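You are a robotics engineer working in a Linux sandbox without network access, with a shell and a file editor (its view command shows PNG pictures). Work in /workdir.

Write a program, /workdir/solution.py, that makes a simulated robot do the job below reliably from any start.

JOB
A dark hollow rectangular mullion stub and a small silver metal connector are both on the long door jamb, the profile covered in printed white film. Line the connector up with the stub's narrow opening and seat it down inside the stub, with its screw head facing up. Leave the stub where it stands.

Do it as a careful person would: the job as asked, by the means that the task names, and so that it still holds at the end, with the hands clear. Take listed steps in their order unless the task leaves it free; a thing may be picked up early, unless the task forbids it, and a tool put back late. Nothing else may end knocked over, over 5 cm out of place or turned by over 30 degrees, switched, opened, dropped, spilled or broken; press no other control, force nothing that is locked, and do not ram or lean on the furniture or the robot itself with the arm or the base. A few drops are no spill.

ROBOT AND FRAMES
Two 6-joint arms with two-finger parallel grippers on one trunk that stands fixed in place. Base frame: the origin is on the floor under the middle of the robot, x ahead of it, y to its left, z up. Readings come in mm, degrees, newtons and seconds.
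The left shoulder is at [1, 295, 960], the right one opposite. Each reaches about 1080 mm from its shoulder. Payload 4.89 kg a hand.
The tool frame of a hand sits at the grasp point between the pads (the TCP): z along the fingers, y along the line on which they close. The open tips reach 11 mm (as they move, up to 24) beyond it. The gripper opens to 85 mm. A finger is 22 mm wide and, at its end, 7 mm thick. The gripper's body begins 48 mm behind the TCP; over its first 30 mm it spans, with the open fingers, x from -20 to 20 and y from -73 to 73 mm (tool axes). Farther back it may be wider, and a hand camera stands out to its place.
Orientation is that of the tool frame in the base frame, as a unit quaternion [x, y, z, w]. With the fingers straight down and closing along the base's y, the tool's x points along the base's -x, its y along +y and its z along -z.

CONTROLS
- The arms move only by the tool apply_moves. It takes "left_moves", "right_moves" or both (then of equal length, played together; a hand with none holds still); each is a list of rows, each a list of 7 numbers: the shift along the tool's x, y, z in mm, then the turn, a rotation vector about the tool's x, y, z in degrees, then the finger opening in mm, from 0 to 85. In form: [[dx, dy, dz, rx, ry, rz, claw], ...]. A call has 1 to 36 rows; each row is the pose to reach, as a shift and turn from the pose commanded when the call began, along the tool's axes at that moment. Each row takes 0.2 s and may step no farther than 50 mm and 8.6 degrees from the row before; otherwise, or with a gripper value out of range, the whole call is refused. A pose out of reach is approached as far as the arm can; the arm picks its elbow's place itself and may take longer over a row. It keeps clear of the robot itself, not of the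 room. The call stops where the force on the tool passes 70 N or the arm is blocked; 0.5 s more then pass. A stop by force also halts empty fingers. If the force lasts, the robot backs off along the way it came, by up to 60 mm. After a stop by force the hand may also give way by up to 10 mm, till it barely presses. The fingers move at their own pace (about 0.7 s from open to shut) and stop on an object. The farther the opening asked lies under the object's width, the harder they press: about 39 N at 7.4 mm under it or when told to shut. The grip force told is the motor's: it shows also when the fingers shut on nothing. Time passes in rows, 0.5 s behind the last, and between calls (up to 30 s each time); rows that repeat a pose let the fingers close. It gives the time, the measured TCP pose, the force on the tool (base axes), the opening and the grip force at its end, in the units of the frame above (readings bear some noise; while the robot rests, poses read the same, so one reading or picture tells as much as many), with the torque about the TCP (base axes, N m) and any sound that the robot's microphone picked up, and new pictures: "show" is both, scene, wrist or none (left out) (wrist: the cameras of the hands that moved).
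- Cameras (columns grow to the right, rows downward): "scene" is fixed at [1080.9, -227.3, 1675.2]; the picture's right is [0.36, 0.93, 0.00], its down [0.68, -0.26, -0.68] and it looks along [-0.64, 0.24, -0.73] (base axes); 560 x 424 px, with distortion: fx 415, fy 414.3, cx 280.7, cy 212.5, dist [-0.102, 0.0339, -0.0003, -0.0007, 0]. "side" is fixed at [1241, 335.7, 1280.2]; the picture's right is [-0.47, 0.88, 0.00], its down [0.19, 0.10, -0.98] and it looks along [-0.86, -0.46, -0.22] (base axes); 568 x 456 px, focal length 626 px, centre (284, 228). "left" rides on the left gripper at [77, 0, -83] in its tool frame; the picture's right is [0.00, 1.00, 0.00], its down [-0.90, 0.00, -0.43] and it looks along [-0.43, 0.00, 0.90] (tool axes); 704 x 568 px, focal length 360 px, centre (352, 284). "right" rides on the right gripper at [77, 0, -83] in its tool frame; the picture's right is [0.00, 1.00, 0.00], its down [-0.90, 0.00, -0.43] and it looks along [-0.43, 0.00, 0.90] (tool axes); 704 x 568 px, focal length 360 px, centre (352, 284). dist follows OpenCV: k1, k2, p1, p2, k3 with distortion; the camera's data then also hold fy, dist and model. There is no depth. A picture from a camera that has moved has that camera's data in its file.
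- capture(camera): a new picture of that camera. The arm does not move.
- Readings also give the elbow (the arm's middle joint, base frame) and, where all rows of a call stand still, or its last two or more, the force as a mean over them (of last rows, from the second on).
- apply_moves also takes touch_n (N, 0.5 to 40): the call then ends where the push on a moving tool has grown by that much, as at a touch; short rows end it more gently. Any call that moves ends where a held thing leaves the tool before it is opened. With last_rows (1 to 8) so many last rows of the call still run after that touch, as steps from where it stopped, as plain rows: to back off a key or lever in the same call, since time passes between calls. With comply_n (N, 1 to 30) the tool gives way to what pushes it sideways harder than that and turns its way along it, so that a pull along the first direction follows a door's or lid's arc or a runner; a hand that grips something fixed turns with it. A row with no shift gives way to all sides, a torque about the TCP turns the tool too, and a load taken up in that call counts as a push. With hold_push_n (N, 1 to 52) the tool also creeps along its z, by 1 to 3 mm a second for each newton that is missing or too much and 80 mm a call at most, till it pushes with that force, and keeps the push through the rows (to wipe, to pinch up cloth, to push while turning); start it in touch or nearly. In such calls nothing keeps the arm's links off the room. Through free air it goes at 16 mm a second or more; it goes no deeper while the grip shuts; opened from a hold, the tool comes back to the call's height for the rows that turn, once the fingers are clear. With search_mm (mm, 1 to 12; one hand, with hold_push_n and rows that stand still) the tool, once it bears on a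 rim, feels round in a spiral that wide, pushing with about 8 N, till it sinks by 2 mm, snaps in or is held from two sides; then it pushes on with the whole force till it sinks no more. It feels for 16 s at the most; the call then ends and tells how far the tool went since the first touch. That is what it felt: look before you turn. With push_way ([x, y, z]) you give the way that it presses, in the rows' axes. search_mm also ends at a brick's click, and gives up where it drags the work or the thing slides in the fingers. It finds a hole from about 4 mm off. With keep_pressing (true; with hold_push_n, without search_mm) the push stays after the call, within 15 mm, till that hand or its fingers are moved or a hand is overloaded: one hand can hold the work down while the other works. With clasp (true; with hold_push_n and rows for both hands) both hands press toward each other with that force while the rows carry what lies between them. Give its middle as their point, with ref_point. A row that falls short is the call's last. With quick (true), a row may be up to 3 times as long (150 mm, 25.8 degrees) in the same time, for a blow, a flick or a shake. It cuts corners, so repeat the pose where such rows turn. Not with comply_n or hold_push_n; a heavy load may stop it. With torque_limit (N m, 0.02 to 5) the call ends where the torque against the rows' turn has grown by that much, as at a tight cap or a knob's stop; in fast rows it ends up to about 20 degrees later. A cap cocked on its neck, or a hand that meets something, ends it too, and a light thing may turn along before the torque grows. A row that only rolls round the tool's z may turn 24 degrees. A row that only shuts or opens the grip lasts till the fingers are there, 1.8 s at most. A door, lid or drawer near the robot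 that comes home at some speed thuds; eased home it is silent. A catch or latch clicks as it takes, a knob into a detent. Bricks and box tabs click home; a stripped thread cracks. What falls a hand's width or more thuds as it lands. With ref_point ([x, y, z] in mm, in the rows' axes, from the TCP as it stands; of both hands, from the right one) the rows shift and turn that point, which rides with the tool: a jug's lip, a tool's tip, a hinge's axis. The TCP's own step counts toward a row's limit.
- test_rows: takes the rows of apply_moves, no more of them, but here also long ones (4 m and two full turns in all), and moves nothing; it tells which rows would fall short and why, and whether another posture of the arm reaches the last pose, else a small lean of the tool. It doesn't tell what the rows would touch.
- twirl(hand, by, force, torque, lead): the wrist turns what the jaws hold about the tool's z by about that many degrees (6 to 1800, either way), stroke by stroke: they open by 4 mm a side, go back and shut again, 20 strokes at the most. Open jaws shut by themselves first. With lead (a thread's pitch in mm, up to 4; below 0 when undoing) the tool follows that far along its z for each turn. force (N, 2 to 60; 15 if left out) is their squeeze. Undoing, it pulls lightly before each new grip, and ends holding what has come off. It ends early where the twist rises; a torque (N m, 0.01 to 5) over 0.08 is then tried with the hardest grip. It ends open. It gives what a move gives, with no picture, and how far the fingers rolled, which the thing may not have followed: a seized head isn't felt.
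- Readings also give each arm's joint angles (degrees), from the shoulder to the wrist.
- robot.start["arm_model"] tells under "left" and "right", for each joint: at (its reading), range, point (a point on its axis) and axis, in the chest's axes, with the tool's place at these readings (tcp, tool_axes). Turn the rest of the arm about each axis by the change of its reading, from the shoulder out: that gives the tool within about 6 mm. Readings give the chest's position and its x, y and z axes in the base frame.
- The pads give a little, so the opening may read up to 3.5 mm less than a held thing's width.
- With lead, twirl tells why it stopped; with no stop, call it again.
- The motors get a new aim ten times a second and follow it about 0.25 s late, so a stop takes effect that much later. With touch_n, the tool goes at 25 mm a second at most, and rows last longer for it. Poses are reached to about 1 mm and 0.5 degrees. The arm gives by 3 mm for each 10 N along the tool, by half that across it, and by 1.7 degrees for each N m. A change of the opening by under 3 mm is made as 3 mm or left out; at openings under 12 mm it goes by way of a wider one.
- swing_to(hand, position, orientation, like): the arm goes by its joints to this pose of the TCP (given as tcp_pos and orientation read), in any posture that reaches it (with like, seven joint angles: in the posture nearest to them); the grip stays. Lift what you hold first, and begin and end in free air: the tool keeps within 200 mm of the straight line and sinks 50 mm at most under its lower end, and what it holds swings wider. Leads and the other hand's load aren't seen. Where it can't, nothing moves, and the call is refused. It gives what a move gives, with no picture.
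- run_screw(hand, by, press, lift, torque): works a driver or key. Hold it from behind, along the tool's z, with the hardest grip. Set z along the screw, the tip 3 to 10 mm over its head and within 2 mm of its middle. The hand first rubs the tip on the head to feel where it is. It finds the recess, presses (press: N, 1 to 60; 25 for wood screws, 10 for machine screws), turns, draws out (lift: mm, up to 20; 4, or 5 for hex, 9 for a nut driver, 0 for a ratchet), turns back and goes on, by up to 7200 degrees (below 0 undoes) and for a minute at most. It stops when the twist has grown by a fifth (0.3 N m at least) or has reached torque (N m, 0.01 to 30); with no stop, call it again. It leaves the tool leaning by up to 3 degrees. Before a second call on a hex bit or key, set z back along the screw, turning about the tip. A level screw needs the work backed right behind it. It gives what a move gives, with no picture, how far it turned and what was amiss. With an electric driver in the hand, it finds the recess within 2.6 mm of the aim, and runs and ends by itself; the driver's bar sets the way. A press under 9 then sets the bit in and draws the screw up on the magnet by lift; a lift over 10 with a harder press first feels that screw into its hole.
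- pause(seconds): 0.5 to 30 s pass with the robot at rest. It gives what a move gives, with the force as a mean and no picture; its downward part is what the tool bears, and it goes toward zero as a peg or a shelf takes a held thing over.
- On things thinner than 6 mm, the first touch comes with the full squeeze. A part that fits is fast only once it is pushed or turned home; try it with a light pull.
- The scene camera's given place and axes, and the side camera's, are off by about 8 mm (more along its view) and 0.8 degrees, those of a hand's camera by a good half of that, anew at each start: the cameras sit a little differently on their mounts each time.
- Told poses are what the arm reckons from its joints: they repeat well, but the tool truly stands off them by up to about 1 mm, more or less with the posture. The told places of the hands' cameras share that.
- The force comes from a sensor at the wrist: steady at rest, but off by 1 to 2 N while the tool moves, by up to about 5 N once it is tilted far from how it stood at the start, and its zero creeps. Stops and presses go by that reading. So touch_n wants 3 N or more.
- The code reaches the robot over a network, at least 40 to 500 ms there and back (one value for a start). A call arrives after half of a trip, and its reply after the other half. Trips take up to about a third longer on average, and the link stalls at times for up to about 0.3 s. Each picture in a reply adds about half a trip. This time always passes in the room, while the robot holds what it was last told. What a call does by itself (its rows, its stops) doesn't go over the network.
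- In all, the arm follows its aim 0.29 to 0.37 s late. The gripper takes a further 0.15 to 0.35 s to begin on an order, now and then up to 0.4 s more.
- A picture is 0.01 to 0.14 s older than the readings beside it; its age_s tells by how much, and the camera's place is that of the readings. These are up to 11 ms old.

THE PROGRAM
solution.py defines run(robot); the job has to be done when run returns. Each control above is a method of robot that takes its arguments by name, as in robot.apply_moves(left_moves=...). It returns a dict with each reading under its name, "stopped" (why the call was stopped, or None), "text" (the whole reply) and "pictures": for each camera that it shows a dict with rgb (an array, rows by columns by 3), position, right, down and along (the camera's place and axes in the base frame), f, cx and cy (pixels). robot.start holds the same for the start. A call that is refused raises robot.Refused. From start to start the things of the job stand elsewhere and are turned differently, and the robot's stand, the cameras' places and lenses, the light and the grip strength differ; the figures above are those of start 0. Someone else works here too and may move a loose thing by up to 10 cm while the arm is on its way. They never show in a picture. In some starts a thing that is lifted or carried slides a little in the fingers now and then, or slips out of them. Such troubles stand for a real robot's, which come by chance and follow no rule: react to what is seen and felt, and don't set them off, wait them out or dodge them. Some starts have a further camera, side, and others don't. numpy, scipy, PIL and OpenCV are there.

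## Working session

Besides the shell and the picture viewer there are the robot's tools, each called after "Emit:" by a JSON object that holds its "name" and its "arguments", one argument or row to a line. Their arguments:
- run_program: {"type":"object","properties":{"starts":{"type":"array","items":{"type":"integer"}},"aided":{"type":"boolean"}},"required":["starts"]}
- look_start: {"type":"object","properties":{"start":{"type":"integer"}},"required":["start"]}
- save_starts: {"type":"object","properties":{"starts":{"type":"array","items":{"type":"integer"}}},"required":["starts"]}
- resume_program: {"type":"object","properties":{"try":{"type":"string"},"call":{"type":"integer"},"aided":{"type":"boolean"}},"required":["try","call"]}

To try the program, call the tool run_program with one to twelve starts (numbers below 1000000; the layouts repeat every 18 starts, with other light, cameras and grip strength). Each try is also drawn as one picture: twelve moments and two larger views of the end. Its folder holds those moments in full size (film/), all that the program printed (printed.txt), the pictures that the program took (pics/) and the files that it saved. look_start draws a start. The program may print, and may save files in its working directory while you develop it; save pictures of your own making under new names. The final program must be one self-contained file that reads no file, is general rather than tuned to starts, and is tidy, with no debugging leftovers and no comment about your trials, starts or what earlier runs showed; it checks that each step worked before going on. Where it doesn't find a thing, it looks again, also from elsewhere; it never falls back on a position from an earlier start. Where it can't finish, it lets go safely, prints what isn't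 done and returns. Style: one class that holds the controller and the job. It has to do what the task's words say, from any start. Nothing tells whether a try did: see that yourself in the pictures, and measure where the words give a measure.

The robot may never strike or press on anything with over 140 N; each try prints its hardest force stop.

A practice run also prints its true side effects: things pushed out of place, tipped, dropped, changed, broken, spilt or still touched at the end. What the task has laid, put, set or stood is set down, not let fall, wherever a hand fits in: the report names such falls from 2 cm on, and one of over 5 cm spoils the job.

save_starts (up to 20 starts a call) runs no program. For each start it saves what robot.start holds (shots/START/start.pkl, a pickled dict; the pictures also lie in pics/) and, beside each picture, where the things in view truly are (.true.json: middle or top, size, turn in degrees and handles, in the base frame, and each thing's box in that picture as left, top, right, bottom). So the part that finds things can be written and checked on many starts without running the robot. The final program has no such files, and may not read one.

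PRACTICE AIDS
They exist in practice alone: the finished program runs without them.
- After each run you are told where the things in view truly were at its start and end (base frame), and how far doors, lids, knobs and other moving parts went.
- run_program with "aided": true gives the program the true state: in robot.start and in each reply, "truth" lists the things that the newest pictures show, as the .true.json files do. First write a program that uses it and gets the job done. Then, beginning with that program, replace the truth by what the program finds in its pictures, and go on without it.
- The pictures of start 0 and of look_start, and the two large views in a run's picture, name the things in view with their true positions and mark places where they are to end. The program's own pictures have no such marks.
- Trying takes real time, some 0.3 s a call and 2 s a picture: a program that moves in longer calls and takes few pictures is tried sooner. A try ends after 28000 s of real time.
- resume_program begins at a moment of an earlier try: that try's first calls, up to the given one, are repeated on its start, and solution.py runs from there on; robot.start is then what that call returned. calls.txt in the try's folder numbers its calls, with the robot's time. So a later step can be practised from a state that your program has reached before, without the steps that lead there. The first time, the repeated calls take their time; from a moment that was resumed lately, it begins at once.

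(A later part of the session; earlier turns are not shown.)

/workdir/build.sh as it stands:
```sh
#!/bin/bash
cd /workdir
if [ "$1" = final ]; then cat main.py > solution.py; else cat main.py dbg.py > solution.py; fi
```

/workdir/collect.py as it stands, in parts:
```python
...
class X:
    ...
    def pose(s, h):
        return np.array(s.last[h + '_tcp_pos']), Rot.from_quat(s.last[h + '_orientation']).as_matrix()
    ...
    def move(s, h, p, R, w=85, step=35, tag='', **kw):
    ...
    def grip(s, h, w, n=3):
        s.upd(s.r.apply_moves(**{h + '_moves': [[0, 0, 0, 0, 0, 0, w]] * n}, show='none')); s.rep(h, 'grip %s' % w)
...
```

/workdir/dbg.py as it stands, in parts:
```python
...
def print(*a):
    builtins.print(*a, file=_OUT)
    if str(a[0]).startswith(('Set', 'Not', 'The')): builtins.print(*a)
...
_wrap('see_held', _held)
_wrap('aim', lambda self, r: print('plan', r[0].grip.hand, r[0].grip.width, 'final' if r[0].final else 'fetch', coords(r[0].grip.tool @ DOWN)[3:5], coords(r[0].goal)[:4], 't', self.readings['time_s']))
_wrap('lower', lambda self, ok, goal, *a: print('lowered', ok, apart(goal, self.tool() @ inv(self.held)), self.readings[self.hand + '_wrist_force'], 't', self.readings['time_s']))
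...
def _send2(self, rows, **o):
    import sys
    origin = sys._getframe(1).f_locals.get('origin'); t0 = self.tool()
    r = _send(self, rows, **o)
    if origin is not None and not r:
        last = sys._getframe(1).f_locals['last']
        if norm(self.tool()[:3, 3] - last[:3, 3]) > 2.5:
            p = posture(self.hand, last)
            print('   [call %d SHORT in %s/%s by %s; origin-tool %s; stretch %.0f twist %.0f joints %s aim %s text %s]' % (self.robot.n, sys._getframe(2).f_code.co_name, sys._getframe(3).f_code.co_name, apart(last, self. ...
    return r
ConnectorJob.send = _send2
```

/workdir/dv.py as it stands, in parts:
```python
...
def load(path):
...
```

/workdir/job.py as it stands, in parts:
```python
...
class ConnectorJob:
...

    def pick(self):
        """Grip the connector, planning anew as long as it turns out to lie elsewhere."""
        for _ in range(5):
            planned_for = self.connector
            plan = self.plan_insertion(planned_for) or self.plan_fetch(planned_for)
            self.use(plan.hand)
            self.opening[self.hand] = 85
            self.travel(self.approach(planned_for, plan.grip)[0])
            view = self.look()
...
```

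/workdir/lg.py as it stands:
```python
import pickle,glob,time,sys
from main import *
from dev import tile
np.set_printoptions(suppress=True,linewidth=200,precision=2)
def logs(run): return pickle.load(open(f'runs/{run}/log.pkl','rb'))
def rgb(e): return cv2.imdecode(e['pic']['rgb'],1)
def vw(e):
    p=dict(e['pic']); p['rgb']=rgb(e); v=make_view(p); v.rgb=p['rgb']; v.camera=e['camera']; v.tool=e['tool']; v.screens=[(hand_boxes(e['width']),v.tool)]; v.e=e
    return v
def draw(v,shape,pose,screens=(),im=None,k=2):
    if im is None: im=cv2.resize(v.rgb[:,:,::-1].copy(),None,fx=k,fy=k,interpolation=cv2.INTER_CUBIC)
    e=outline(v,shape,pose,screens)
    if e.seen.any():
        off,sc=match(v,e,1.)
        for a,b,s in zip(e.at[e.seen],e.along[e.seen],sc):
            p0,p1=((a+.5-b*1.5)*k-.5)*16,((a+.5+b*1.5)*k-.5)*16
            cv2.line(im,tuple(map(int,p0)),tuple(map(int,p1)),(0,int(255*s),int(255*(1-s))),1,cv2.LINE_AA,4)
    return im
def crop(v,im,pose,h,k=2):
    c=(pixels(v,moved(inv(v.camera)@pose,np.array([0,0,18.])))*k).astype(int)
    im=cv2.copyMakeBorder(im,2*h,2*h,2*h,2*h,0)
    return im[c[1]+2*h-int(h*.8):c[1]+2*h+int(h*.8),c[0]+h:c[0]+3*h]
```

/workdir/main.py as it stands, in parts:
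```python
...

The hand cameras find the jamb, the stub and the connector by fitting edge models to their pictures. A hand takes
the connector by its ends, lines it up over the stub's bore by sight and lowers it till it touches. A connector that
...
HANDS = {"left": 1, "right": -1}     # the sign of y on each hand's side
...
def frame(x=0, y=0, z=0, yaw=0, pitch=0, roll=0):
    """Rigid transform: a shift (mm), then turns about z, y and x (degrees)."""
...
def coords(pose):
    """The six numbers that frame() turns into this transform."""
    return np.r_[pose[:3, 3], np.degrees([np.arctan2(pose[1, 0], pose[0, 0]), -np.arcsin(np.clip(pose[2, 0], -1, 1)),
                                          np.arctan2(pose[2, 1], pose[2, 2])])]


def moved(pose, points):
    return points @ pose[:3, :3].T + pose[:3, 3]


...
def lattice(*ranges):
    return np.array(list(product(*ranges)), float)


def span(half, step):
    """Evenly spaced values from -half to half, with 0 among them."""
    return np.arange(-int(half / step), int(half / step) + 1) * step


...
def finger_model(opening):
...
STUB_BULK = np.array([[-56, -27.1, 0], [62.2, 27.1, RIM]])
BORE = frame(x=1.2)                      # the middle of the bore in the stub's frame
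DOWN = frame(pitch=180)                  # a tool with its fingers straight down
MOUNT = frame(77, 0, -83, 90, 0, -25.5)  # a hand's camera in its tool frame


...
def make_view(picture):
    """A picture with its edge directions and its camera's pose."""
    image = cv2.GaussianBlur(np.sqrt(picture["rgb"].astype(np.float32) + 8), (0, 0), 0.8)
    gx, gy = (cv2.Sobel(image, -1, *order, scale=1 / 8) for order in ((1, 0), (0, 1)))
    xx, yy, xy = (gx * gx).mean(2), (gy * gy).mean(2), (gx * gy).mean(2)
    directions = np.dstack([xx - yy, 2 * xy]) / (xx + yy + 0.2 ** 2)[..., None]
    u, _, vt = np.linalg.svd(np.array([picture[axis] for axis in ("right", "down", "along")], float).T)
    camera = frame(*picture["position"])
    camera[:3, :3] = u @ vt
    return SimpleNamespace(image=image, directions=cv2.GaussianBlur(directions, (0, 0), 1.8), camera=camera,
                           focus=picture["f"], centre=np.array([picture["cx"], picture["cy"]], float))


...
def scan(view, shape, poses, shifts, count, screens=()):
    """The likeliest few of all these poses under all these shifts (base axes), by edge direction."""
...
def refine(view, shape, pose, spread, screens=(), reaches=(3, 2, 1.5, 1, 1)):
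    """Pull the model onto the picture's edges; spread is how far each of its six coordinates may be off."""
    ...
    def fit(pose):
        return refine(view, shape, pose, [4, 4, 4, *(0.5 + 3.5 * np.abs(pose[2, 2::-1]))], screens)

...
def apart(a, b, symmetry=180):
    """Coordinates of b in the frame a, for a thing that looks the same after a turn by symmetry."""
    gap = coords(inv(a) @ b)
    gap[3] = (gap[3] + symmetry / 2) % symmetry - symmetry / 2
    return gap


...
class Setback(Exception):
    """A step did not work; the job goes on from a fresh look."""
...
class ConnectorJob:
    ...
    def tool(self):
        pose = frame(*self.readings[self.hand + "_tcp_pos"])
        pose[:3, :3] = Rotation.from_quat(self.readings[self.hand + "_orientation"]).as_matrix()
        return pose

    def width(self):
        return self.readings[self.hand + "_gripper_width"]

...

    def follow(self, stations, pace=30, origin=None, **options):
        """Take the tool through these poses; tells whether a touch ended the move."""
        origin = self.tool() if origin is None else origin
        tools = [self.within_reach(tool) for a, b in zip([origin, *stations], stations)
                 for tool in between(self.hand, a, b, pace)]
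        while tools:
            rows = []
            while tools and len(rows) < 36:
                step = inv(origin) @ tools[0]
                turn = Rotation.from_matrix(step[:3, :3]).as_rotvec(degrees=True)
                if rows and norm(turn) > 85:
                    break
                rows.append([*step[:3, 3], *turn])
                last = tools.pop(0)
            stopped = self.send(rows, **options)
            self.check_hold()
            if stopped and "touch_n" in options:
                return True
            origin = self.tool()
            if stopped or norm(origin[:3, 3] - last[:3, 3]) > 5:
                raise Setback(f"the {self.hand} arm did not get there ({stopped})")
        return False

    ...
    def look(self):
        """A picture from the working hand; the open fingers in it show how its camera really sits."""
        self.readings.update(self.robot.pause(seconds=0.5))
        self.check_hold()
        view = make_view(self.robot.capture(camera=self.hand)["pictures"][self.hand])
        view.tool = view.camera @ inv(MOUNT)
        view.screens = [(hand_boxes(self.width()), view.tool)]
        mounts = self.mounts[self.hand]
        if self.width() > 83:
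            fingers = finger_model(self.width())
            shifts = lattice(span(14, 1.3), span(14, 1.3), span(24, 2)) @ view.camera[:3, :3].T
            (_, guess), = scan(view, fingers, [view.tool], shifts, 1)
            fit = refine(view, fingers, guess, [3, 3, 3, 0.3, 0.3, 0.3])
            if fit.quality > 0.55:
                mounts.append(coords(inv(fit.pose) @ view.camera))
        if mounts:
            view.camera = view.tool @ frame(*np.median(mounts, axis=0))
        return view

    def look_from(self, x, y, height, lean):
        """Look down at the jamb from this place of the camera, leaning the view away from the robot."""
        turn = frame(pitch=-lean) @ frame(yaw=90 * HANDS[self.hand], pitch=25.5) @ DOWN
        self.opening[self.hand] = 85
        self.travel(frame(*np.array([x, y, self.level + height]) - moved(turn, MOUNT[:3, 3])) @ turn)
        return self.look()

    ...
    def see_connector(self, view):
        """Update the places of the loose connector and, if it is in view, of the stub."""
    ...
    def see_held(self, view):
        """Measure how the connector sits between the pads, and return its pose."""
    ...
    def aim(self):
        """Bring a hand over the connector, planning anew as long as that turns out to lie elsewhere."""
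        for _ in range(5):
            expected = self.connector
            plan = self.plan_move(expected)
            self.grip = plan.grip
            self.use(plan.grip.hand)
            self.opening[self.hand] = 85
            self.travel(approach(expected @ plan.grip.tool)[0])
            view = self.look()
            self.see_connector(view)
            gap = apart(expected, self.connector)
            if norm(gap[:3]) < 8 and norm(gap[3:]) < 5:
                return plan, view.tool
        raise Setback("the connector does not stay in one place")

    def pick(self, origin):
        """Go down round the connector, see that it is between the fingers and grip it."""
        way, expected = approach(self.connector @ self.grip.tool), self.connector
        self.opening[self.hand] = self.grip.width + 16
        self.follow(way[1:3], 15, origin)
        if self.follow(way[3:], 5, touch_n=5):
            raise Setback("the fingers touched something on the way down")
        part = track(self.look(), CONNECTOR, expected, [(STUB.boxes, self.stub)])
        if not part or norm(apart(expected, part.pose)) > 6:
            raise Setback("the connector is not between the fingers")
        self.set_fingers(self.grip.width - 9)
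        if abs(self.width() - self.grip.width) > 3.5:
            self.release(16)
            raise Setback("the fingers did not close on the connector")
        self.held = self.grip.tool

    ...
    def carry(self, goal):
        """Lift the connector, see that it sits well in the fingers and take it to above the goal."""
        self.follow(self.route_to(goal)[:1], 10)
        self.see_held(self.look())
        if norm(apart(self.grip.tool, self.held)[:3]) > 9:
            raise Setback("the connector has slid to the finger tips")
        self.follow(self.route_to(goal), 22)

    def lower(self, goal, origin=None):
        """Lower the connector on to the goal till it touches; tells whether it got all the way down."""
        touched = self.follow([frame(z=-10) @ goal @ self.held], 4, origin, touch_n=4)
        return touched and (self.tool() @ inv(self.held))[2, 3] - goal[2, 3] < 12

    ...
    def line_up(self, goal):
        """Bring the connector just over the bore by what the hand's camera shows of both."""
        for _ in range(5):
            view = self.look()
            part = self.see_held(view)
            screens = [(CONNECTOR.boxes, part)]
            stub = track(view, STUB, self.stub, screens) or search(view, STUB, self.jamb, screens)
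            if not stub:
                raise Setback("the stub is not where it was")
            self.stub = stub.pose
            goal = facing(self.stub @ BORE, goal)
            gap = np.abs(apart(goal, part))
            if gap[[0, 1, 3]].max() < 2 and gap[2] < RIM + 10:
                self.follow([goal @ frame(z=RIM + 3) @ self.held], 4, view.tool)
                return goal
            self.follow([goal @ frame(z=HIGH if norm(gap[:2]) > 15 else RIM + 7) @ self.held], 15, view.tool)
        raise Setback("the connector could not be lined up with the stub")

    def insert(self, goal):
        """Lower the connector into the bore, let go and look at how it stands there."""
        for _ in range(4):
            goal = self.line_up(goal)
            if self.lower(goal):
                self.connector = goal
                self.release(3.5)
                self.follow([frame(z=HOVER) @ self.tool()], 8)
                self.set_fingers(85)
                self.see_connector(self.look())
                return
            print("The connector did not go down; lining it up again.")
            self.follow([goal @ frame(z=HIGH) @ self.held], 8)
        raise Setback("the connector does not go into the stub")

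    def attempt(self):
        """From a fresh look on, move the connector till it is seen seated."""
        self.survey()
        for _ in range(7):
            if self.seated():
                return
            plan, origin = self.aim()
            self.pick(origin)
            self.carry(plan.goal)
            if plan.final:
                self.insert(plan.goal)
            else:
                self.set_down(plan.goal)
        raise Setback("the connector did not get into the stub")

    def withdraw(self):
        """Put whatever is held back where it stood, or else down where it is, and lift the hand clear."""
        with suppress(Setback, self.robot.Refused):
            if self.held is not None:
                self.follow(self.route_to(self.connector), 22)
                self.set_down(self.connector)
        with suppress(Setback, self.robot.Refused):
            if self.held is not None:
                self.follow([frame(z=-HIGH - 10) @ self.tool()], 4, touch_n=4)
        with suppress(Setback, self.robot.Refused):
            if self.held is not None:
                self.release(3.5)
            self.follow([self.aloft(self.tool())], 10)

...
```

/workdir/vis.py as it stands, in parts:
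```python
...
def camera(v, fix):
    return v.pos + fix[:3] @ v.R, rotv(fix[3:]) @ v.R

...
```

```bash
cd /workdir && export OMP_NUM_THREADS=1; cp main.py main_v6.py; python - <<'E'
s=open('main.py').read()
def rep(a,b,n=1):
    global s
    assert s.count(a)==n,(s.count(a),a)
    s=s.replace(a,b)
rep("view.tool = view.camera @ inv(MOUNT)","view.tool = self.tool()")
rep("span(14, 1.3), span(14, 1.3), span(24, 2)","span(17, 1.3), span(17, 1.3), span(32, 2)")
rep('''    def follow(self, stations, pace=30, origin=None, **options):
        """Take the tool through these poses; tells whether a touch ended the move."""
        origin = self.tool() if origin is None else origin
''','''    def follow(self, stations, pace=30, **options):
        """Take the tool through these poses; tells whether a touch ended the move."""
        origin = self.tool()
''')
rep('''            if stopped or norm(origin[:3, 3] - last[:3, 3]) > 5:
                raise Setback(f"the {self.hand} arm did not get there ({stopped})")
''','''            if stopped or norm(origin[:3, 3] - last[:3, 3]) > 7:
                raise Setback(f"the {self.hand} arm did not get there ({stopped or 'it fell short'})")
''')
rep('''            view = self.look()
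            self.see_connector(view)
            gap = apart(expected, self.connector)
            if norm(gap[:3]) < 8 and norm(gap[3:]) < 5:
                return plan, view.tool
''','''            self.see_connector(self.look())
            gap = apart(expected, self.connector)
            if norm(gap[:3]) < 8 and norm(gap[3:]) < 5:
                return plan
''')
rep("def pick(self, origin):","def pick(self):")
rep("self.follow(way[1:3], 15, origin)","self.follow(way[1:3], 15)")
rep("def lower(self, goal, origin=None):","def lower(self, goal):")
rep("4, origin, touch_n=4)","4, touch_n=4)")
rep('''        view = self.look()
        self.see_held(view)
        if not self.lower(spot, view.tool):
''','''        self.see_held(self.look())
        if not self.lower(spot):
''')
rep("@ self.held], 4, view.tool)","@ self.held], 4)")
rep("@ self.held], 15, view.tool)","@ self.held], 15)")
rep('''            plan, origin = self.aim()
            self.pick(origin)
''','''            plan = self.aim()
            self.pick()
''')
rep('''MOUNT = frame(77, 0, -83, 90, 0, -25.5)  # a hand's camera in its tool frame
''','''CAMERA = np.array([77, 0, -83])  # about where a hand's camera sits in its tool frame
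''')
rep("moved(turn, MOUNT[:3, 3])","moved(turn, CAMERA)")
rep('''BORE = frame(x=1.2)                      # the middle of the bore in the stub's frame
DOWN = frame(pitch=180)                  # a tool with its fingers straight down
''','''BORE = frame(x=1.2)              # the middle of the bore in the stub's frame
DOWN = frame(pitch=180)          # a tool with its fingers straight down
''')
open('main.py','w').write(s)
s=open('dbg.py').read()
s=s.replace("lambda self, r: print('plan', r[0].grip.hand, r[0].grip.width, 'final' if r[0].final else 'fetch', coords(r[0].grip.tool @ DOWN)[3:5], coords(r[0].goal)[:4]","lambda self, r: print('plan', r.grip.hand, r.grip.width, 'final' if r.final else 'fetch', coords(r.grip.tool @ DOWN)[3:5], coords(r.goal)[:4]")
s=s.replace(" text %s]'","]'").replace(", self.readings['text'][:300].replace('\\n', ' | ')))","))")
open('dbg.py','w').write(s)
E
grep -n "MOUNT\|origin" main.py; tail -12 dbg.py; ./build.sh; python -c "import solution"
```

```text
505:        origin = self.tool()
506:        tools = [self.within_reach(tool) for a, b in zip([origin, *stations], stations)
511:                step = inv(origin) @ tools[0]
521:            origin = self.tool()
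522:            if stopped or norm(origin[:3, 3] - last[:3, 3]) > 7:
_send = ConnectorJob.send
def _send2(self, rows, **o):
    import sys
    origin = sys._getframe(1).f_locals.get('origin'); t0 = self.tool()
    r = _send(self, rows, **o)
    if origin is not None and not r:
        last = sys._getframe(1).f_locals['last']
        if norm(self.tool()[:3, 3] - last[:3, 3]) > 2.5:
            p = posture(self.hand, last)
            print('   [call %d SHORT in %s/%s by %s; origin-tool %s; stretch %.0f twist %.0f joints %s aim %s]' % (self.robot.n, sys._getframe(2).f_code.co_name, sys._getframe(3).f_code.co_name, apart(last, self.tool(), 360), apart(t0, origin, 360), p.stretch, p.twist, self.readings[self.hand + '_joint angles'], to_aim(self.hand, last)))
    return r
ConnectorJob.send = _send2
```

Emit:
{"name": "run_program", "arguments": {
  "starts": [2006,7,1022,2010,2011,2012],
  "aided": true
}}

```text
start 2006: the program ran to its end; ended at 254 s after 114 calls; force stops 0; side effects: none; picture: runs/022_start2006/film.png
truly, at the start (base frame, mm): mullion connector middle [900.0, -27.0, 990.0], turned 166.0 degrees; short mullion stub bore top [631.0, -5.0, 975.0], turned -21.0 degrees; jamb end channel middle [524.0, -2.0, 959.0], slid to 7.0 (shut 0.0, open 20.0); short mullion stub middle [635.0, -6.0, 997.0], turned -21.0 degrees
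truly, at the end (base frame, mm): mullion connector middle [632.0, -5.0, 990.0], turned 159.0 degrees; short mullion stub bore top [632.0, -5.0, 975.0], turned -21.0 degrees
truly, parts that move: jamb end channel slides from 0 (shut) to 20 (open) mm: 7 at the start, 7 to 7 on the way, 7 at the end; first connector far cheek slides from 0 (shut) to 3 (open) mm: 3.2 at the start, 3.2 to 3.2 on the way, 3.2 at the end; first connector screw turns from 0 (shut) to 1800 (open) degrees: 1800 at the start, 1800 to 1800 on the way, 1800 at the end; first connector near cheek slides from 0 (shut) to 3 (open) mm: 3.2 at the start, 3.2 to 3.2 on the way, 3.2 at the end; steel air screwdriver trigger slides from 0 (shut) to 6 (open) mm: -0 at the start, -0 to -0 on the way, -0 at the end; first connector screw shank slides from 0 (shut) to 4 (open) mm: 4 at the start, 4 to 4 on the way, 4 at the end
Setback: the connector slipped out of the fingers.
Setback: the connector slipped out of the fingers.
Setback: the connector slipped out of the fingers.
The connector is seated in the stub, screw head up.

start 7: the program ran to its end; ended at 122 s after 57 calls; force stops 0; side effects: none; picture: runs/022_start7/film.png
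truly, at the start (base frame, mm): mullion connector middle [902.0, -39.0, 990.0], turned -157.0 degrees; short mullion stub bore top [747.0, -52.0, 975.0], turned 84.0 degrees; jamb end channel middle [524.0, -52.0, 959.0], slid to 7.0 (shut 0.0, open 20.0); short mullion stub middle [747.0, -48.0, 997.0], turned 84.0 degrees
truly, at the end (base frame, mm): mullion connector middle [747.0, -51.0, 990.0], turned -95.0 degrees; short mullion stub bore top [747.0, -51.0, 975.0], turned 84.0 degrees
truly, parts that move: jamb end channel slides from 0 (shut) to 20 (open) mm: 7 at the start, 7 to 7 on the way, 7 at the end; first connector screw turns from 0 (shut) to 1800 (open) degrees: 1800 at the start, 1800 to 1800 on the way, 1800 at the end; first connector near cheek slides from 0 (shut) to 3 (open) mm: 3.2 at the start, 3.2 to 3.2 on the way, 3.2 at the end; first connector far cheek slides from 0 (shut) to 3 (open) mm: 3.2 at the start, 3.2 to 3.2 on the way, 3.2 at the end; first connector screw shank slides from 0 (shut) to 4 (open) mm: 4 at the start, 4 to 4 on the way, 4 at the end
The connector is seated in the stub, screw head up.

start 1022: the program ran to its end; ended at 212 s after 87 calls; force stops 0; side effects: none; picture: runs/022_start1022/film.png
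truly, at the start (base frame, mm): mullion connector middle [960.0, 79.0, 990.0], turned -83.0 degrees; short mullion stub bore top [840.0, 60.0, 975.0], turned -156.0 degrees; jamb end channel middle [524.0, 48.0, 959.0], slid to 7.0 (shut 0.0, open 20.0); driver bit middle [533.0, -327.0, 810.0], turned 4.0 degrees; driver bit middle [534.0, -337.0, 810.0], turned 4.0 degrees
truly, at the end (base frame, mm): mullion connector middle [838.0, 59.0, 990.0], turned 24.0 degrees; short mullion stub bore top [839.0, 59.0, 975.0], turned -156.0 degrees
truly, parts that move: jamb end channel slides from 0 (shut) to 20 (open) mm: 7 at the start, 7 to 7 on the way, 7 at the end; first connector near cheek slides from 0 (shut) to 3 (open) mm: 3.2 at the start, 3.2 to 3.2 on the way, 3.2 at the end; first connector screw turns from 0 (shut) to 1800 (open) degrees: 1800 at the start, 1800 to 1800 on the way, 1800 at the end; first connector far cheek slides from 0 (shut) to 3 (open) mm: 3.2 at the start, 3.2 to 3.2 on the way, 3.2 at the end
Setback: the connector slipped out of the fingers.
The connector is seated in the stub, screw head up.

start 2010: the program ran to its end; ended at 181 s after 90 calls; force stops 0; side effects: none; picture: runs/022_start2010/film.png
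truly, at the start (base frame, mm): mullion connector middle [759.0, -12.0, 990.0], turned -84.0 degrees; short mullion stub bore top [544.0, 23.0, 975.0], turned -91.0 degrees; short mullion stub middle [544.0, 19.0, 997.0], turned -91.0 degrees; jamb end channel middle [524.0, -2.0, 959.0], slid to 7.0 (shut 0.0, open 20.0); first connector near cheek middle [741.0, -14.0, 992.0], slid to 3.2 (shut 0.0, open 3.0); first connector screw middle [759.0, -12.0, 1004.0], turned to 1800.0 degrees (shut 0.0, open 1800.0)
truly, at the end (base frame, mm): mullion connector middle [544.0, 22.0, 990.0], turned -91.0 degrees; short mullion stub bore top [544.0, 22.0, 975.0], turned -91.0 degrees
truly, parts that move: jamb end channel slides from 0 (shut) to 20 (open) mm: 7 at the start, 7 to 7 on the way, 7 at the end; first connector near cheek slides from 0 (shut) to 3 (open) mm: 3.2 at the start, 3.2 to 3.2 on the way, 3.2 at the end; first connector screw turns from 0 (shut) to 1800 (open) degrees: 1800 at the start, 1800 to 1800 on the way, 1800 at the end; first connector far cheek slides from 0 (shut) to 3 (open) mm: 3.2 at the start, 3.2 to 3.2 on the way, 3.2 at the end; first connector screw shank slides from 0 (shut) to 4 (open) mm: 4 at the start, 4 to 4 on the way, 4 at the end
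Setback: the connector slipped out of the fingers.
Setback: the connector slipped out of the fingers.
The connector is seated in the stub, screw head up.

start 2011: the program ran to its end; ended at 123 s after 59 calls; force stops 0; side effects: none; picture: runs/022_start2011/film.png
truly, at the start (base frame, mm): mullion connector middle [940.0, 3.0, 990.0], turned -85.0 degrees; short mullion stub bore top [703.0, 18.0, 975.0], turned 1.0 degrees; jamb end channel middle [574.0, -2.0, 959.0], slid to 7.0 (shut 0.0, open 20.0); short mullion stub middle [707.0, 18.0, 997.0], turned 1.0 degrees
truly, at the end (base frame, mm): mullion connector middle [704.0, 18.0, 990.0], turned 1.0 degrees; short mullion stub bore top [703.0, 18.0, 975.0], turned 1.0 degrees
truly, parts that move: jamb end channel slides from 0 (shut) to 20 (open) mm: 7 at the start, 7 to 7 on the way, 7 at the end; first connector near cheek slides from 0 (shut) to 3 (open) mm: 3.2 at the start, 3.2 to 3.2 on the way, 3.2 at the end; first connector screw turns from 0 (shut) to 1800 (open) degrees: 1800 at the start, 1800 to 1800 on the way, 1800 at the end; first connector far cheek slides from 0 (shut) to 3 (open) mm: 3.2 at the start, 3.2 to 3.2 on the way, 3.2 at the end
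The connector is seated in the stub, screw head up.

start 2012: the program ran to its end; ended at 120 s after 60 calls; force stops 0; side effects: none; picture: runs/022_start2012/film.png
truly, at the start (base frame, mm): mullion connector middle [960.0, 79.0, 990.0], turned -83.0 degrees; short mullion stub bore top [840.0, 60.0, 975.0], turned -156.0 degrees; jamb end channel middle [524.0, 48.0, 959.0], slid to 7.0 (shut 0.0, open 20.0); driver bit middle [533.0, -327.0, 810.0], turned 4.0 degrees; driver bit middle [534.0, -337.0, 810.0], turned 4.0 degrees; long grey offcut middle [426.0, -351.0, 805.0], turned -80.0 degrees; short black offcut middle [584.0, -322.0, 812.0], turned 16.0 degrees; small bit box middle [533.0, -332.0, 807.0], turned -86.0 degrees
truly, at the end (base frame, mm): mullion connector middle [839.0, 60.0, 990.0], turned 24.0 degrees; short mullion stub bore top [840.0, 60.0, 975.0], turned -156.0 degrees
truly, parts that move: jamb end channel slides from 0 (shut) to 20 (open) mm: 7 at the start, 7 to 7 on the way, 7 at the end; first connector near cheek slides from 0 (shut) to 3 (open) mm: 3.2 at the start, 3.2 to 3.2 on the way, 3.2 at the end; first connector screw turns from 0 (shut) to 1800 (open) degrees: 1800 at the start, 1800 to 1800 on the way, 1800 at the end; first connector far cheek slides from 0 (shut) to 3 (open) mm: 3.2 at the start, 3.2 to 3.2 on the way, 3.2 at the end
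The connector is seated in the stub, screw head up.
```

```bash
cd /workdir && export OMP_NUM_THREADS=1; python st.py 022 | cut -c1-400; grep -h SHORT runs/022*/dbg.txt | cut -c1-260; grep -E "search|track|held" runs/022_start2006/dbg.txt | cut -c1-170 | head -40; python - <<'E'
from lg import *
np.set_printoptions(precision=1)
for run in sorted(glob.glob('runs/022*')):
    L=logs(run[5:])
    for h in HANDS:
        M=[coords(inv(e['tool'])@e['camera']) for e in L if e['hand']==h]
        if M: print(run[5:],h,M[0],M[-1])
E
```

```text
start1022 q 0.67 0.66 l62/25 row3 SLIP l62/30 l62/10 . . OK [-0.7 -0.1 -1.2  0. ] t 212.2 cpu 39
start2006 q 0.82 0.6 r62/25 row3 SLIP r42/25 row7 SLIP r62/-10 row6 SLIP l62/15 . . OK [-0.9 -0.8  0.1 -0.2] t 253.6 cpu 54
start2010 q 0.87 0.65 r62/0 row8 SLIP l62/0 row3 SLIP r62/0 . . OK [-0.9  0.4  0.3 -0.1] t 180.8 cpu 39
start2011 q 0.66 0.6 l62/30 l62/10 . . OK [-0.3 -0.1 -0.5 -0.1] t 123.3 cpu 16
start2012 q 0.66 0.69 l62/25 l62/10 . . OK [-0.6 -0.8 -2.   0.1] t 120.2 cpu 20
start7 q 0.76 0.57 r42/-20 r62/10 . . OK [-1.  -0.2 -1.5  0.4] t 121.8 cpu 18
   [call 12 SHORT in travel/park by [ 0.5  2.2 -1.7  0.2  0.1  0.1]; origin-tool [ 0.  0. -0.  0. -0.  0.]; stretch 589 twist -10 joints [-16.5, -21.3, 0.0, 87.3, 63.6, 88.5, -9.3] aim [ 381.  -371.2 1267.3   -7.     2.1    1.9]]
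   [call 35 SHORT in travel/park by [ 1.5 -1.8  3.  -0.3 -0.5  0.1]; origin-tool [0. 0. 0. 0. 0. 0.]; stretch 589 twist 10 joints [-16.8, -22.2, 0.0, 88.7, 64.6, 88.3, -9.5] aim [ 381.   371.2 1267.3    7.     2.1   -1.9]]
   [call 38 SHORT in travel/aim by [ 2.1  1.  -0.9  0.4  0.2  0.3]; origin-tool [ 0.  0.  0.  0. -0. -0.]; stretch 789 twist -143 joints [22.4, 53.1, 0.0, 30.0, 103.2, 105.5, -143.1] aim [ 867.3   -9.5 1075.2  163.1   25.    -0. ]]
   [call 58 SHORT in travel/park by [ 1.8 -2.1  0.7 -0.3 -0.1 -0.2]; origin-tool [-0. -0.  0.  0. -0.  0.]; stretch 574 twist 23 joints [-13.9, -24.4, 0.0, 91.1, 66.0, 90.5, -22.6] aim [ 367.5  361.7 1259.5   -8.9    1.    -0. ]]
   0 look_from search stub 0.77 1.00 [631.3  -5.3 976.1 -20.7] err [ 0.4 -0.2  1.1  0.3]
   1 look_from search stub 0.81 1.00 [631.9  -5.1 975.8 -20.7] err [0.8 0.2 0.8 0.3]
   1 look_from search conn 0.78 1.00 [899.9 -28.4 977.  166.4] err [-0.2  1.4  2.   0.4]
   2 look_from search conn 0.72 1.00 [900.4 -28.1 975.7 166.1] err [-0.7  1.   0.7  0.1]
   3 aim track stub None  
   3 aim track conn 0.77 1.00 [900.4 -28.1 975.  166.3] err [-0.6  1.  -0.   0.3]
   4 pick track conn 0.70 1.00 [900.2 -28.5 974.6 166.2] err [-0.6  1.4 -0.4  0.2]
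   [call 20 stopped: stopped in row 3 (right hand): the held thing left the tool; the commanded pose is now the]
   5 look_from search stub 0.73 1.05 [631.3  -5.6 975.8 -20.7] err [ 0.5 -0.4  0.8  0.3]
   6 look_from search stub 0.74 1.00 [631.4  -5.8 975.3 -20.6] err [ 0.7 -0.6  0.3  0.4]
   6 look_from search conn 0.68 1.00 [901.3 -19.9 978.  163.1] err [0.4 1.  3.  0.1]
   7 look_from search conn 0.53 0.98 [901.6 -21.6 970.8 165.1] err [-0.4  2.6 -4.2  2.1]
   8 aim track stub None  
   8 aim track conn 0.78 1.00 [902.3 -19.4 974.1 162.8] err [-0.4  0.3 -0.9 -0.2]
   9 pick track conn 0.73 1.00 [901.6 -19.6 973.9 162.6] err [ 0.2  0.7 -1.1 -0.4]
   10 carry held [-0.   0.1  1.5 -0.1  0.4 -0. ] err [-0.2  0.9 -0.1 -0.3 -0.   0.1]
   [call 49 stopped: stopped in row 7 (right hand): the held thing left the tool; the commanded pose is now the]
   11 look_from search stub 0.80 1.00 [631.4  -5.1 976.4 -20.7] err [0.5 0.  1.4 0.3]
   12 look_from search stub 0.81 0.77 [632.   -5.  976.4 -20.7] err [0.9 0.3 1.4 0.3]
   12 look_from search conn 0.71 1.00 [825.3  -9.3 976.2 162.5] err [-0.4  0.2  1.2 -0.5]
   13 look_from search conn 0.52 0.99 [826.2 -10.1 975.5 162.7] err [-1.5  0.6  0.5 -0.3]
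   14 aim track stub None  
   14 aim track conn 0.66 1.00 [825.2  -9.4 976.7 162.9] err [-0.3  0.4  1.7 -0.1]
   15 pick track conn 0.69 1.00 [825.4  -9.3 976.4 162.9] err [-0.5  0.2  1.4 -0.1]
   16 carry held [-0.   0.3 -1.4 -0.   0.1  0.4] err [-0.7 -0.2  0.9  0.   0.1  0.1]
   [call 76 stopped: stopped in row 6 (right hand): the held thing left the tool; the commanded pose is now the]
   17 look_from search stub 0.81 1.00 [631.3  -5.5 976.4 -20.7] err [ 0.5 -0.3  1.4  0.3]
   18 look_from search stub 0.82 0.73 [631.6  -4.3 976.8 -20.8] err [0.3 0.8 1.8 0.2]
   18 look_from search conn 0.65 1.00 [786.9 -12.1 976.2 163. ] err [-0.2  1.1  1.2  0. ]
   19 look_from search conn 0.69 0.41 [786.1 -12.7 974.1 163.2] err [ 0.4  1.9 -0.9  0.2]
   20 aim track stub 0.82 0.59 [631.4  -4.7 976.4 -20.9] err [0.2 0.4 1.4 0.1]
   20 aim track conn 0.60 1.00 [786.5 -12.2 975.2 163.4] err [0.1 1.3 0.2 0.4]
   21 pick track conn 0.64 1.00 [786.7 -11.6 974.9 163.2] err [ 0.1  0.6 -0.1  0.2]
   22 carry held [ 0.1 -0.1 -0.7 -0.1  0.1 -0.1] err [-0.2  0.3  0.7  0.5 -0.2 -0.5]
   23 line_up held [ 0.1 -0.  -0.7 -0.  -0.  -0.1] err [ 0.4  0.3  0.5  0.2 -0.1  0.3]
   23 line_up track stub 0.83 0.52 [631.2  -5.2 975.2 -20.6] err [ 0.2 -0.1  0.2  0.4]
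   24 line_up held [ 0.1 -0.1 -0.8 -0.2  0.  -0.1] err [ 0.2 -0.1  0.4  0.   0.4  0.1]
   24 line_up track stub 0.84 0.52 [631.2  -5.  975.1 -20.8] err [0.2 0.1 0.1 0.2]
   25 insert track stub 0.83 0.95 [632.5  -5.5 975.1 -20.9] err [ 0.7 -0.2  0.1  0.1]
   25 insert track conn 0.66 0.92 [632.5  -6.3 975.2 158.9] err [-0.9  1.   0.2 -0.1]
022_start1022 left [ 77.3  -6.7 -86.   90.1   0.  -25.5] [ 77.3  -6.8 -86.   90.1   0.1 -25.4]
022_start1022 right [ 70.9   0.4 -84.2  90.   -0.1 -25.5] [ 70.9   0.4 -84.2  90.   -0.1 -25.5]
022_start2006 left [ 77.9   0.1 -89.1  89.9  -0.1 -25.5] [ 77.9   0.1 -89.   89.9  -0.1 -25.5]
022_start2006 right [ 87.1  -1.5 -90.3  90.    0.1 -25.6] [ 86.9  -1.5 -90.5  90.    0.1 -25.5]
022_start2010 left [ 78.8  -0.3 -83.1  90.1   0.  -25.4] [ 78.8  -0.3 -83.1  90.1   0.  -25.4]
022_start2010 right [ 80.1   0.  -85.2  90.3   0.2 -25.6] [ 80.2  -0.  -85.2  90.2   0.2 -25.6]
022_start2011 left [ 74.8   2.6 -83.4  89.8  -0.4 -25.4] [ 74.9   2.5 -83.4  89.7  -0.4 -25.4]
022_start2011 right [ 75.1   4.2 -81.8  90.1   0.2 -25.5] [ 75.1   4.2 -81.8  90.1   0.1 -25.5]
022_start2012 left [ 79.6  -1.1 -91.   89.7  -0.1 -25.4] [ 79.7  -0.9 -91.   89.7  -0.1 -25.5]
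022_start2012 right [ 78.2   1.1 -90.7  90.2   0.1 -25.5] [ 78.2   1.1 -90.8  90.1   0.1 -25.5]
022_start7 right [ 75.3   0.7 -92.8  90.1   0.1 -25.6] [ 75.2   0.7 -92.9  90.1   0.2 -25.5]
```

Emit:
{"name": "save_starts", "arguments": {
  "starts": [5000,5001,5002,5003,5004,5005,5006,5007,5008,5009,5010,5011,5012,5013,5014,5015,5016,5017,5018,5019]
}}

```text
shots/5000: start.pkl, pics/000_scene.true.json, pics/000_right.true.json, pics/000_left.true.json, pics/000_side.true.json
shots/5001: start.pkl, pics/000_scene.true.json, pics/000_right.true.json, pics/000_left.true.json, pics/000_side.true.json
shots/5002: start.pkl, pics/000_scene.true.json, pics/000_right.true.json, pics/000_left.true.json, pics/000_side.true.json
shots/5003: start.pkl, pics/000_scene.true.json, pics/000_right.true.json, pics/000_left.true.json, pics/000_side.true.json
shots/5004: start.pkl, pics/000_scene.true.json, pics/000_right.true.json, pics/000_left.true.json, pics/000_side.true.json
shots/5005: start.pkl, pics/000_scene.true.json, pics/000_right.true.json, pics/000_left.true.json, pics/000_side.true.json
shots/5006: start.pkl, pics/000_scene.true.json, pics/000_right.true.json, pics/000_left.true.json, pics/000_side.true.json
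shots/5007: start.pkl, pics/000_scene.true.json, pics/000_right.true.json, pics/000_left.true.json, pics/000_side.true.json
shots/5008: start.pkl, pics/000_scene.true.json, pics/000_right.true.json, pics/000_left.true.json, pics/000_side.true.json
shots/5009: start.pkl, pics/000_scene.true.json, pics/000_right.true.json, pics/000_left.true.json, pics/000_side.true.json
shots/5010: start.pkl, pics/000_scene.true.json, pics/000_right.true.json, pics/000_left.true.json, pics/000_side.true.json
shots/5011: start.pkl, pics/000_scene.true.json, pics/000_right.true.json, pics/000_left.true.json, pics/000_side.true.json
shots/5012: start.pkl, pics/000_scene.true.json, pics/000_right.true.json, pics/000_left.true.json, pics/000_side.true.json
shots/5013: start.pkl, pics/000_scene.true.json, pics/000_right.true.json, pics/000_left.true.json, pics/000_side.true.json
shots/5014: start.pkl, pics/000_scene.true.json, pics/000_right.true.json, pics/000_left.true.json, pics/000_side.true.json
shots/5015: start.pkl, pics/000_scene.true.json, pics/000_right.true.json, pics/000_left.true.json, pics/000_side.true.json
shots/5016: start.pkl, pics/000_scene.true.json, pics/000_right.true.json, pics/000_left.true.json, pics/000_side.true.json
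shots/5017: start.pkl, pics/000_scene.true.json, pics/000_right.true.json, pics/000_left.true.json, pics/000_side.true.json
shots/5018: start.pkl, pics/000_scene.true.json, pics/000_right.true.json, pics/000_left.true.json, pics/000_side.true.json
shots/5019: start.pkl, pics/000_scene.true.json, pics/000_right.true.json, pics/000_left.true.json, pics/000_side.true.json
```

Emit:
{"name": "save_starts", "arguments": {
  "starts": [5020,5021,5022,5023,5024,5025,5026,5027,5028,5029,5030,5031,5032,5033,5034,5035,5036,5037,5038,5039]
}}

```text
shots/5020: start.pkl, pics/000_scene.true.json, pics/000_right.true.json, pics/000_left.true.json, pics/000_side.true.json
shots/5021: start.pkl, pics/000_scene.true.json, pics/000_right.true.json, pics/000_left.true.json, pics/000_side.true.json
shots/5022: start.pkl, pics/000_scene.true.json, pics/000_right.true.json, pics/000_left.true.json, pics/000_side.true.json
shots/5023: start.pkl, pics/000_scene.true.json, pics/000_right.true.json, pics/000_left.true.json, pics/000_side.true.json
shots/5024: start.pkl, pics/000_scene.true.json, pics/000_right.true.json, pics/000_left.true.json, pics/000_side.true.json
shots/5025: start.pkl, pics/000_scene.true.json, pics/000_right.true.json, pics/000_left.true.json, pics/000_side.true.json
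shots/5026: start.pkl, pics/000_scene.true.json, pics/000_right.true.json, pics/000_left.true.json, pics/000_side.true.json
shots/5027: start.pkl, pics/000_scene.true.json, pics/000_right.true.json, pics/000_left.true.json, pics/000_side.true.json
shots/5028: start.pkl, pics/000_scene.true.json, pics/000_right.true.json, pics/000_left.true.json, pics/000_side.true.json
shots/5029: start.pkl, pics/000_scene.true.json, pics/000_right.true.json, pics/000_left.true.json, pics/000_side.true.json
shots/5030: start.pkl, pics/000_scene.true.json, pics/000_right.true.json, pics/000_left.true.json, pics/000_side.true.json
shots/5031: start.pkl, pics/000_scene.true.json, pics/000_right.true.json, pics/000_left.true.json, pics/000_side.true.json
shots/5032: start.pkl, pics/000_scene.true.json, pics/000_right.true.json, pics/000_left.true.json, pics/000_side.true.json
shots/5033: start.pkl, pics/000_scene.true.json, pics/000_right.true.json, pics/000_left.true.json, pics/000_side.true.json
shots/5034: start.pkl, pics/000_scene.true.json, pics/000_right.true.json, pics/000_left.true.json, pics/000_side.true.json
shots/5035: start.pkl, pics/000_scene.true.json, pics/000_right.true.json, pics/000_left.true.json, pics/000_side.true.json
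shots/5036: start.pkl, pics/000_scene.true.json, pics/000_right.true.json, pics/000_left.true.json, pics/000_side.true.json
shots/5037: start.pkl, pics/000_scene.true.json, pics/000_right.true.json, pics/000_left.true.json, pics/000_side.true.json
shots/5038: start.pkl, pics/000_scene.true.json, pics/000_right.true.json, pics/000_left.true.json, pics/000_side.true.json
shots/5039: start.pkl, pics/000_scene.true.json, pics/000_right.true.json, pics/000_left.true.json, pics/000_side.true.json
```

```bash
cd /workdir; export OMP_NUM_THREADS=1; ls shots | wc -l; cat > ev6.py <<'E'
import pickle,glob,sys,numpy as np
from main import *
np.set_printoptions(precision=1,suppress=True,linewidth=200)
fs=sorted(glob.glob('shots/*/start.pkl'),key=lambda f:int(f.split('/')[1]))
fs=[f for f in fs if int(f.split('/')[1])>=int(sys.argv[1])]
R=[]
for f in fs:
    s=pickle.load(open(f,'rb'))
    for h in HANDS:
        p=s['pictures'][h]; v=make_view(p)
        t=frame(*s[h+'_tcp_pos']); t[:3,:3]=Rotation.from_quat(s[h+'_orientation']).as_matrix()
        fingers=finger_model(s[h+'_gripper_width'])
        shifts=lattice(span(17,1.3),span(17,1.3),span(32,2))@v.camera[:3,:3].T
        (_,g),=scan(v,fingers,[t],shifts,1); fit=refine(v,fingers,g,[3,3,3,.3,.3,.3])
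        told=coords(inv(t)@v.camera); cal=coords(inv(fit.pose)@v.camera); off=(fit.pose[:3,3]-t[:3,3])@v.camera[:3,:3]
        R.append((int(f.split('/')[1]),h,fit.quality,told,cal,off,p['rgb'].mean(),(p['rgb'].max(2)>250).mean(),p['f'],p['rgb'].shape,sorted(set(p)-{'rgb','position','right','down','along','f','cx','cy'}),s[h+'_gripper_width']))
print(len(R),'lens',{(r[8],r[9],tuple(r[10])) for r in R},'width',min(r[11] for r in R))
print('lowest quality');[print('  ',r[0],r[1],'%.2f'%r[2],r[4],'mean %.0f'%r[6]) for r in sorted(R,key=lambda r:r[2])[:6]]
print('told mount shifted');[print('  ',r[0],r[1],r[3],r[4]) for r in R if norm(r[3][:3]-[77,0,-83])>1.5]
O=np.array([r[5] for r in R]); print('offset sd',O.std(0),'max',np.abs(O).max(0))
print('darkest',[(r[0],r[1],round(r[6])) for r in sorted(R,key=lambda r:r[6])[:5]])
print('brightest',[(r[0],r[1],round(r[6]),round(r[7],2)) for r in sorted(R,key=lambda r:-r[6])[:5]])
E
python ev6.py 0
```

```text
58
116 lens {(360.3, (568, 704, 3), ('age_s',))} width 85.0
lowest quality
   5013 left 0.66 [ 79.6   0.2 -86.5  90.    0.1 -25.4] mean 81
   5031 left 0.74 [ 77.7  -0.9 -82.2  90.1  -0.  -25.5] mean 82
   5007 left 0.75 [ 78.1   1.6 -90.3  90.   -0.  -25.6] mean 82
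   5035 right 0.75 [ 80.    1.8 -84.2  90.3   0.3 -25.6] mean 106
   5013 right 0.76 [ 74.5  -7.6 -86.3  90.1   0.1 -25.5] mean 91
   5 left 0.76 [ 77.    1.2 -89.2  90.1  -0.  -25.5] mean 89
told mount shifted
   7 left [ 76.2  -0.1 -80.3  89.9  -0.1 -25.5] [ 81.5   1.5 -92.8  90.    0.1 -25.5]
   5010 left [ 75.1   0.3 -80.1  89.9   0.1 -25.4] [ 79.3  -2.3 -93.7  89.9   0.1 -25.3]
offset sd [3.  3.  5.1] max [ 7.9  7.  14.3]
darkest [(5030, 'left', 64), (6, 'left', 73), (0, 'left', 75), (3, 'left', 76), (5009, 'left', 79)]
brightest [(5039, 'right', 115, np.float64(0.06)), (5032, 'right', 108, np.float64(0.03)), (5035, 'right', 106, np.float64(0.03)), (5023, 'left', 105, np.float64(0.06)), (5002, 'right', 104, np.float64(0.04))]
```

```bash
cd /workdir && ./build.sh && tail -3 solution.py | cut -c1-80
```

```text
            print('   [call %d SHORT in %s/%s by %s; origin-tool %s; stretch %.0
    return r
ConnectorJob.send = _send2
```

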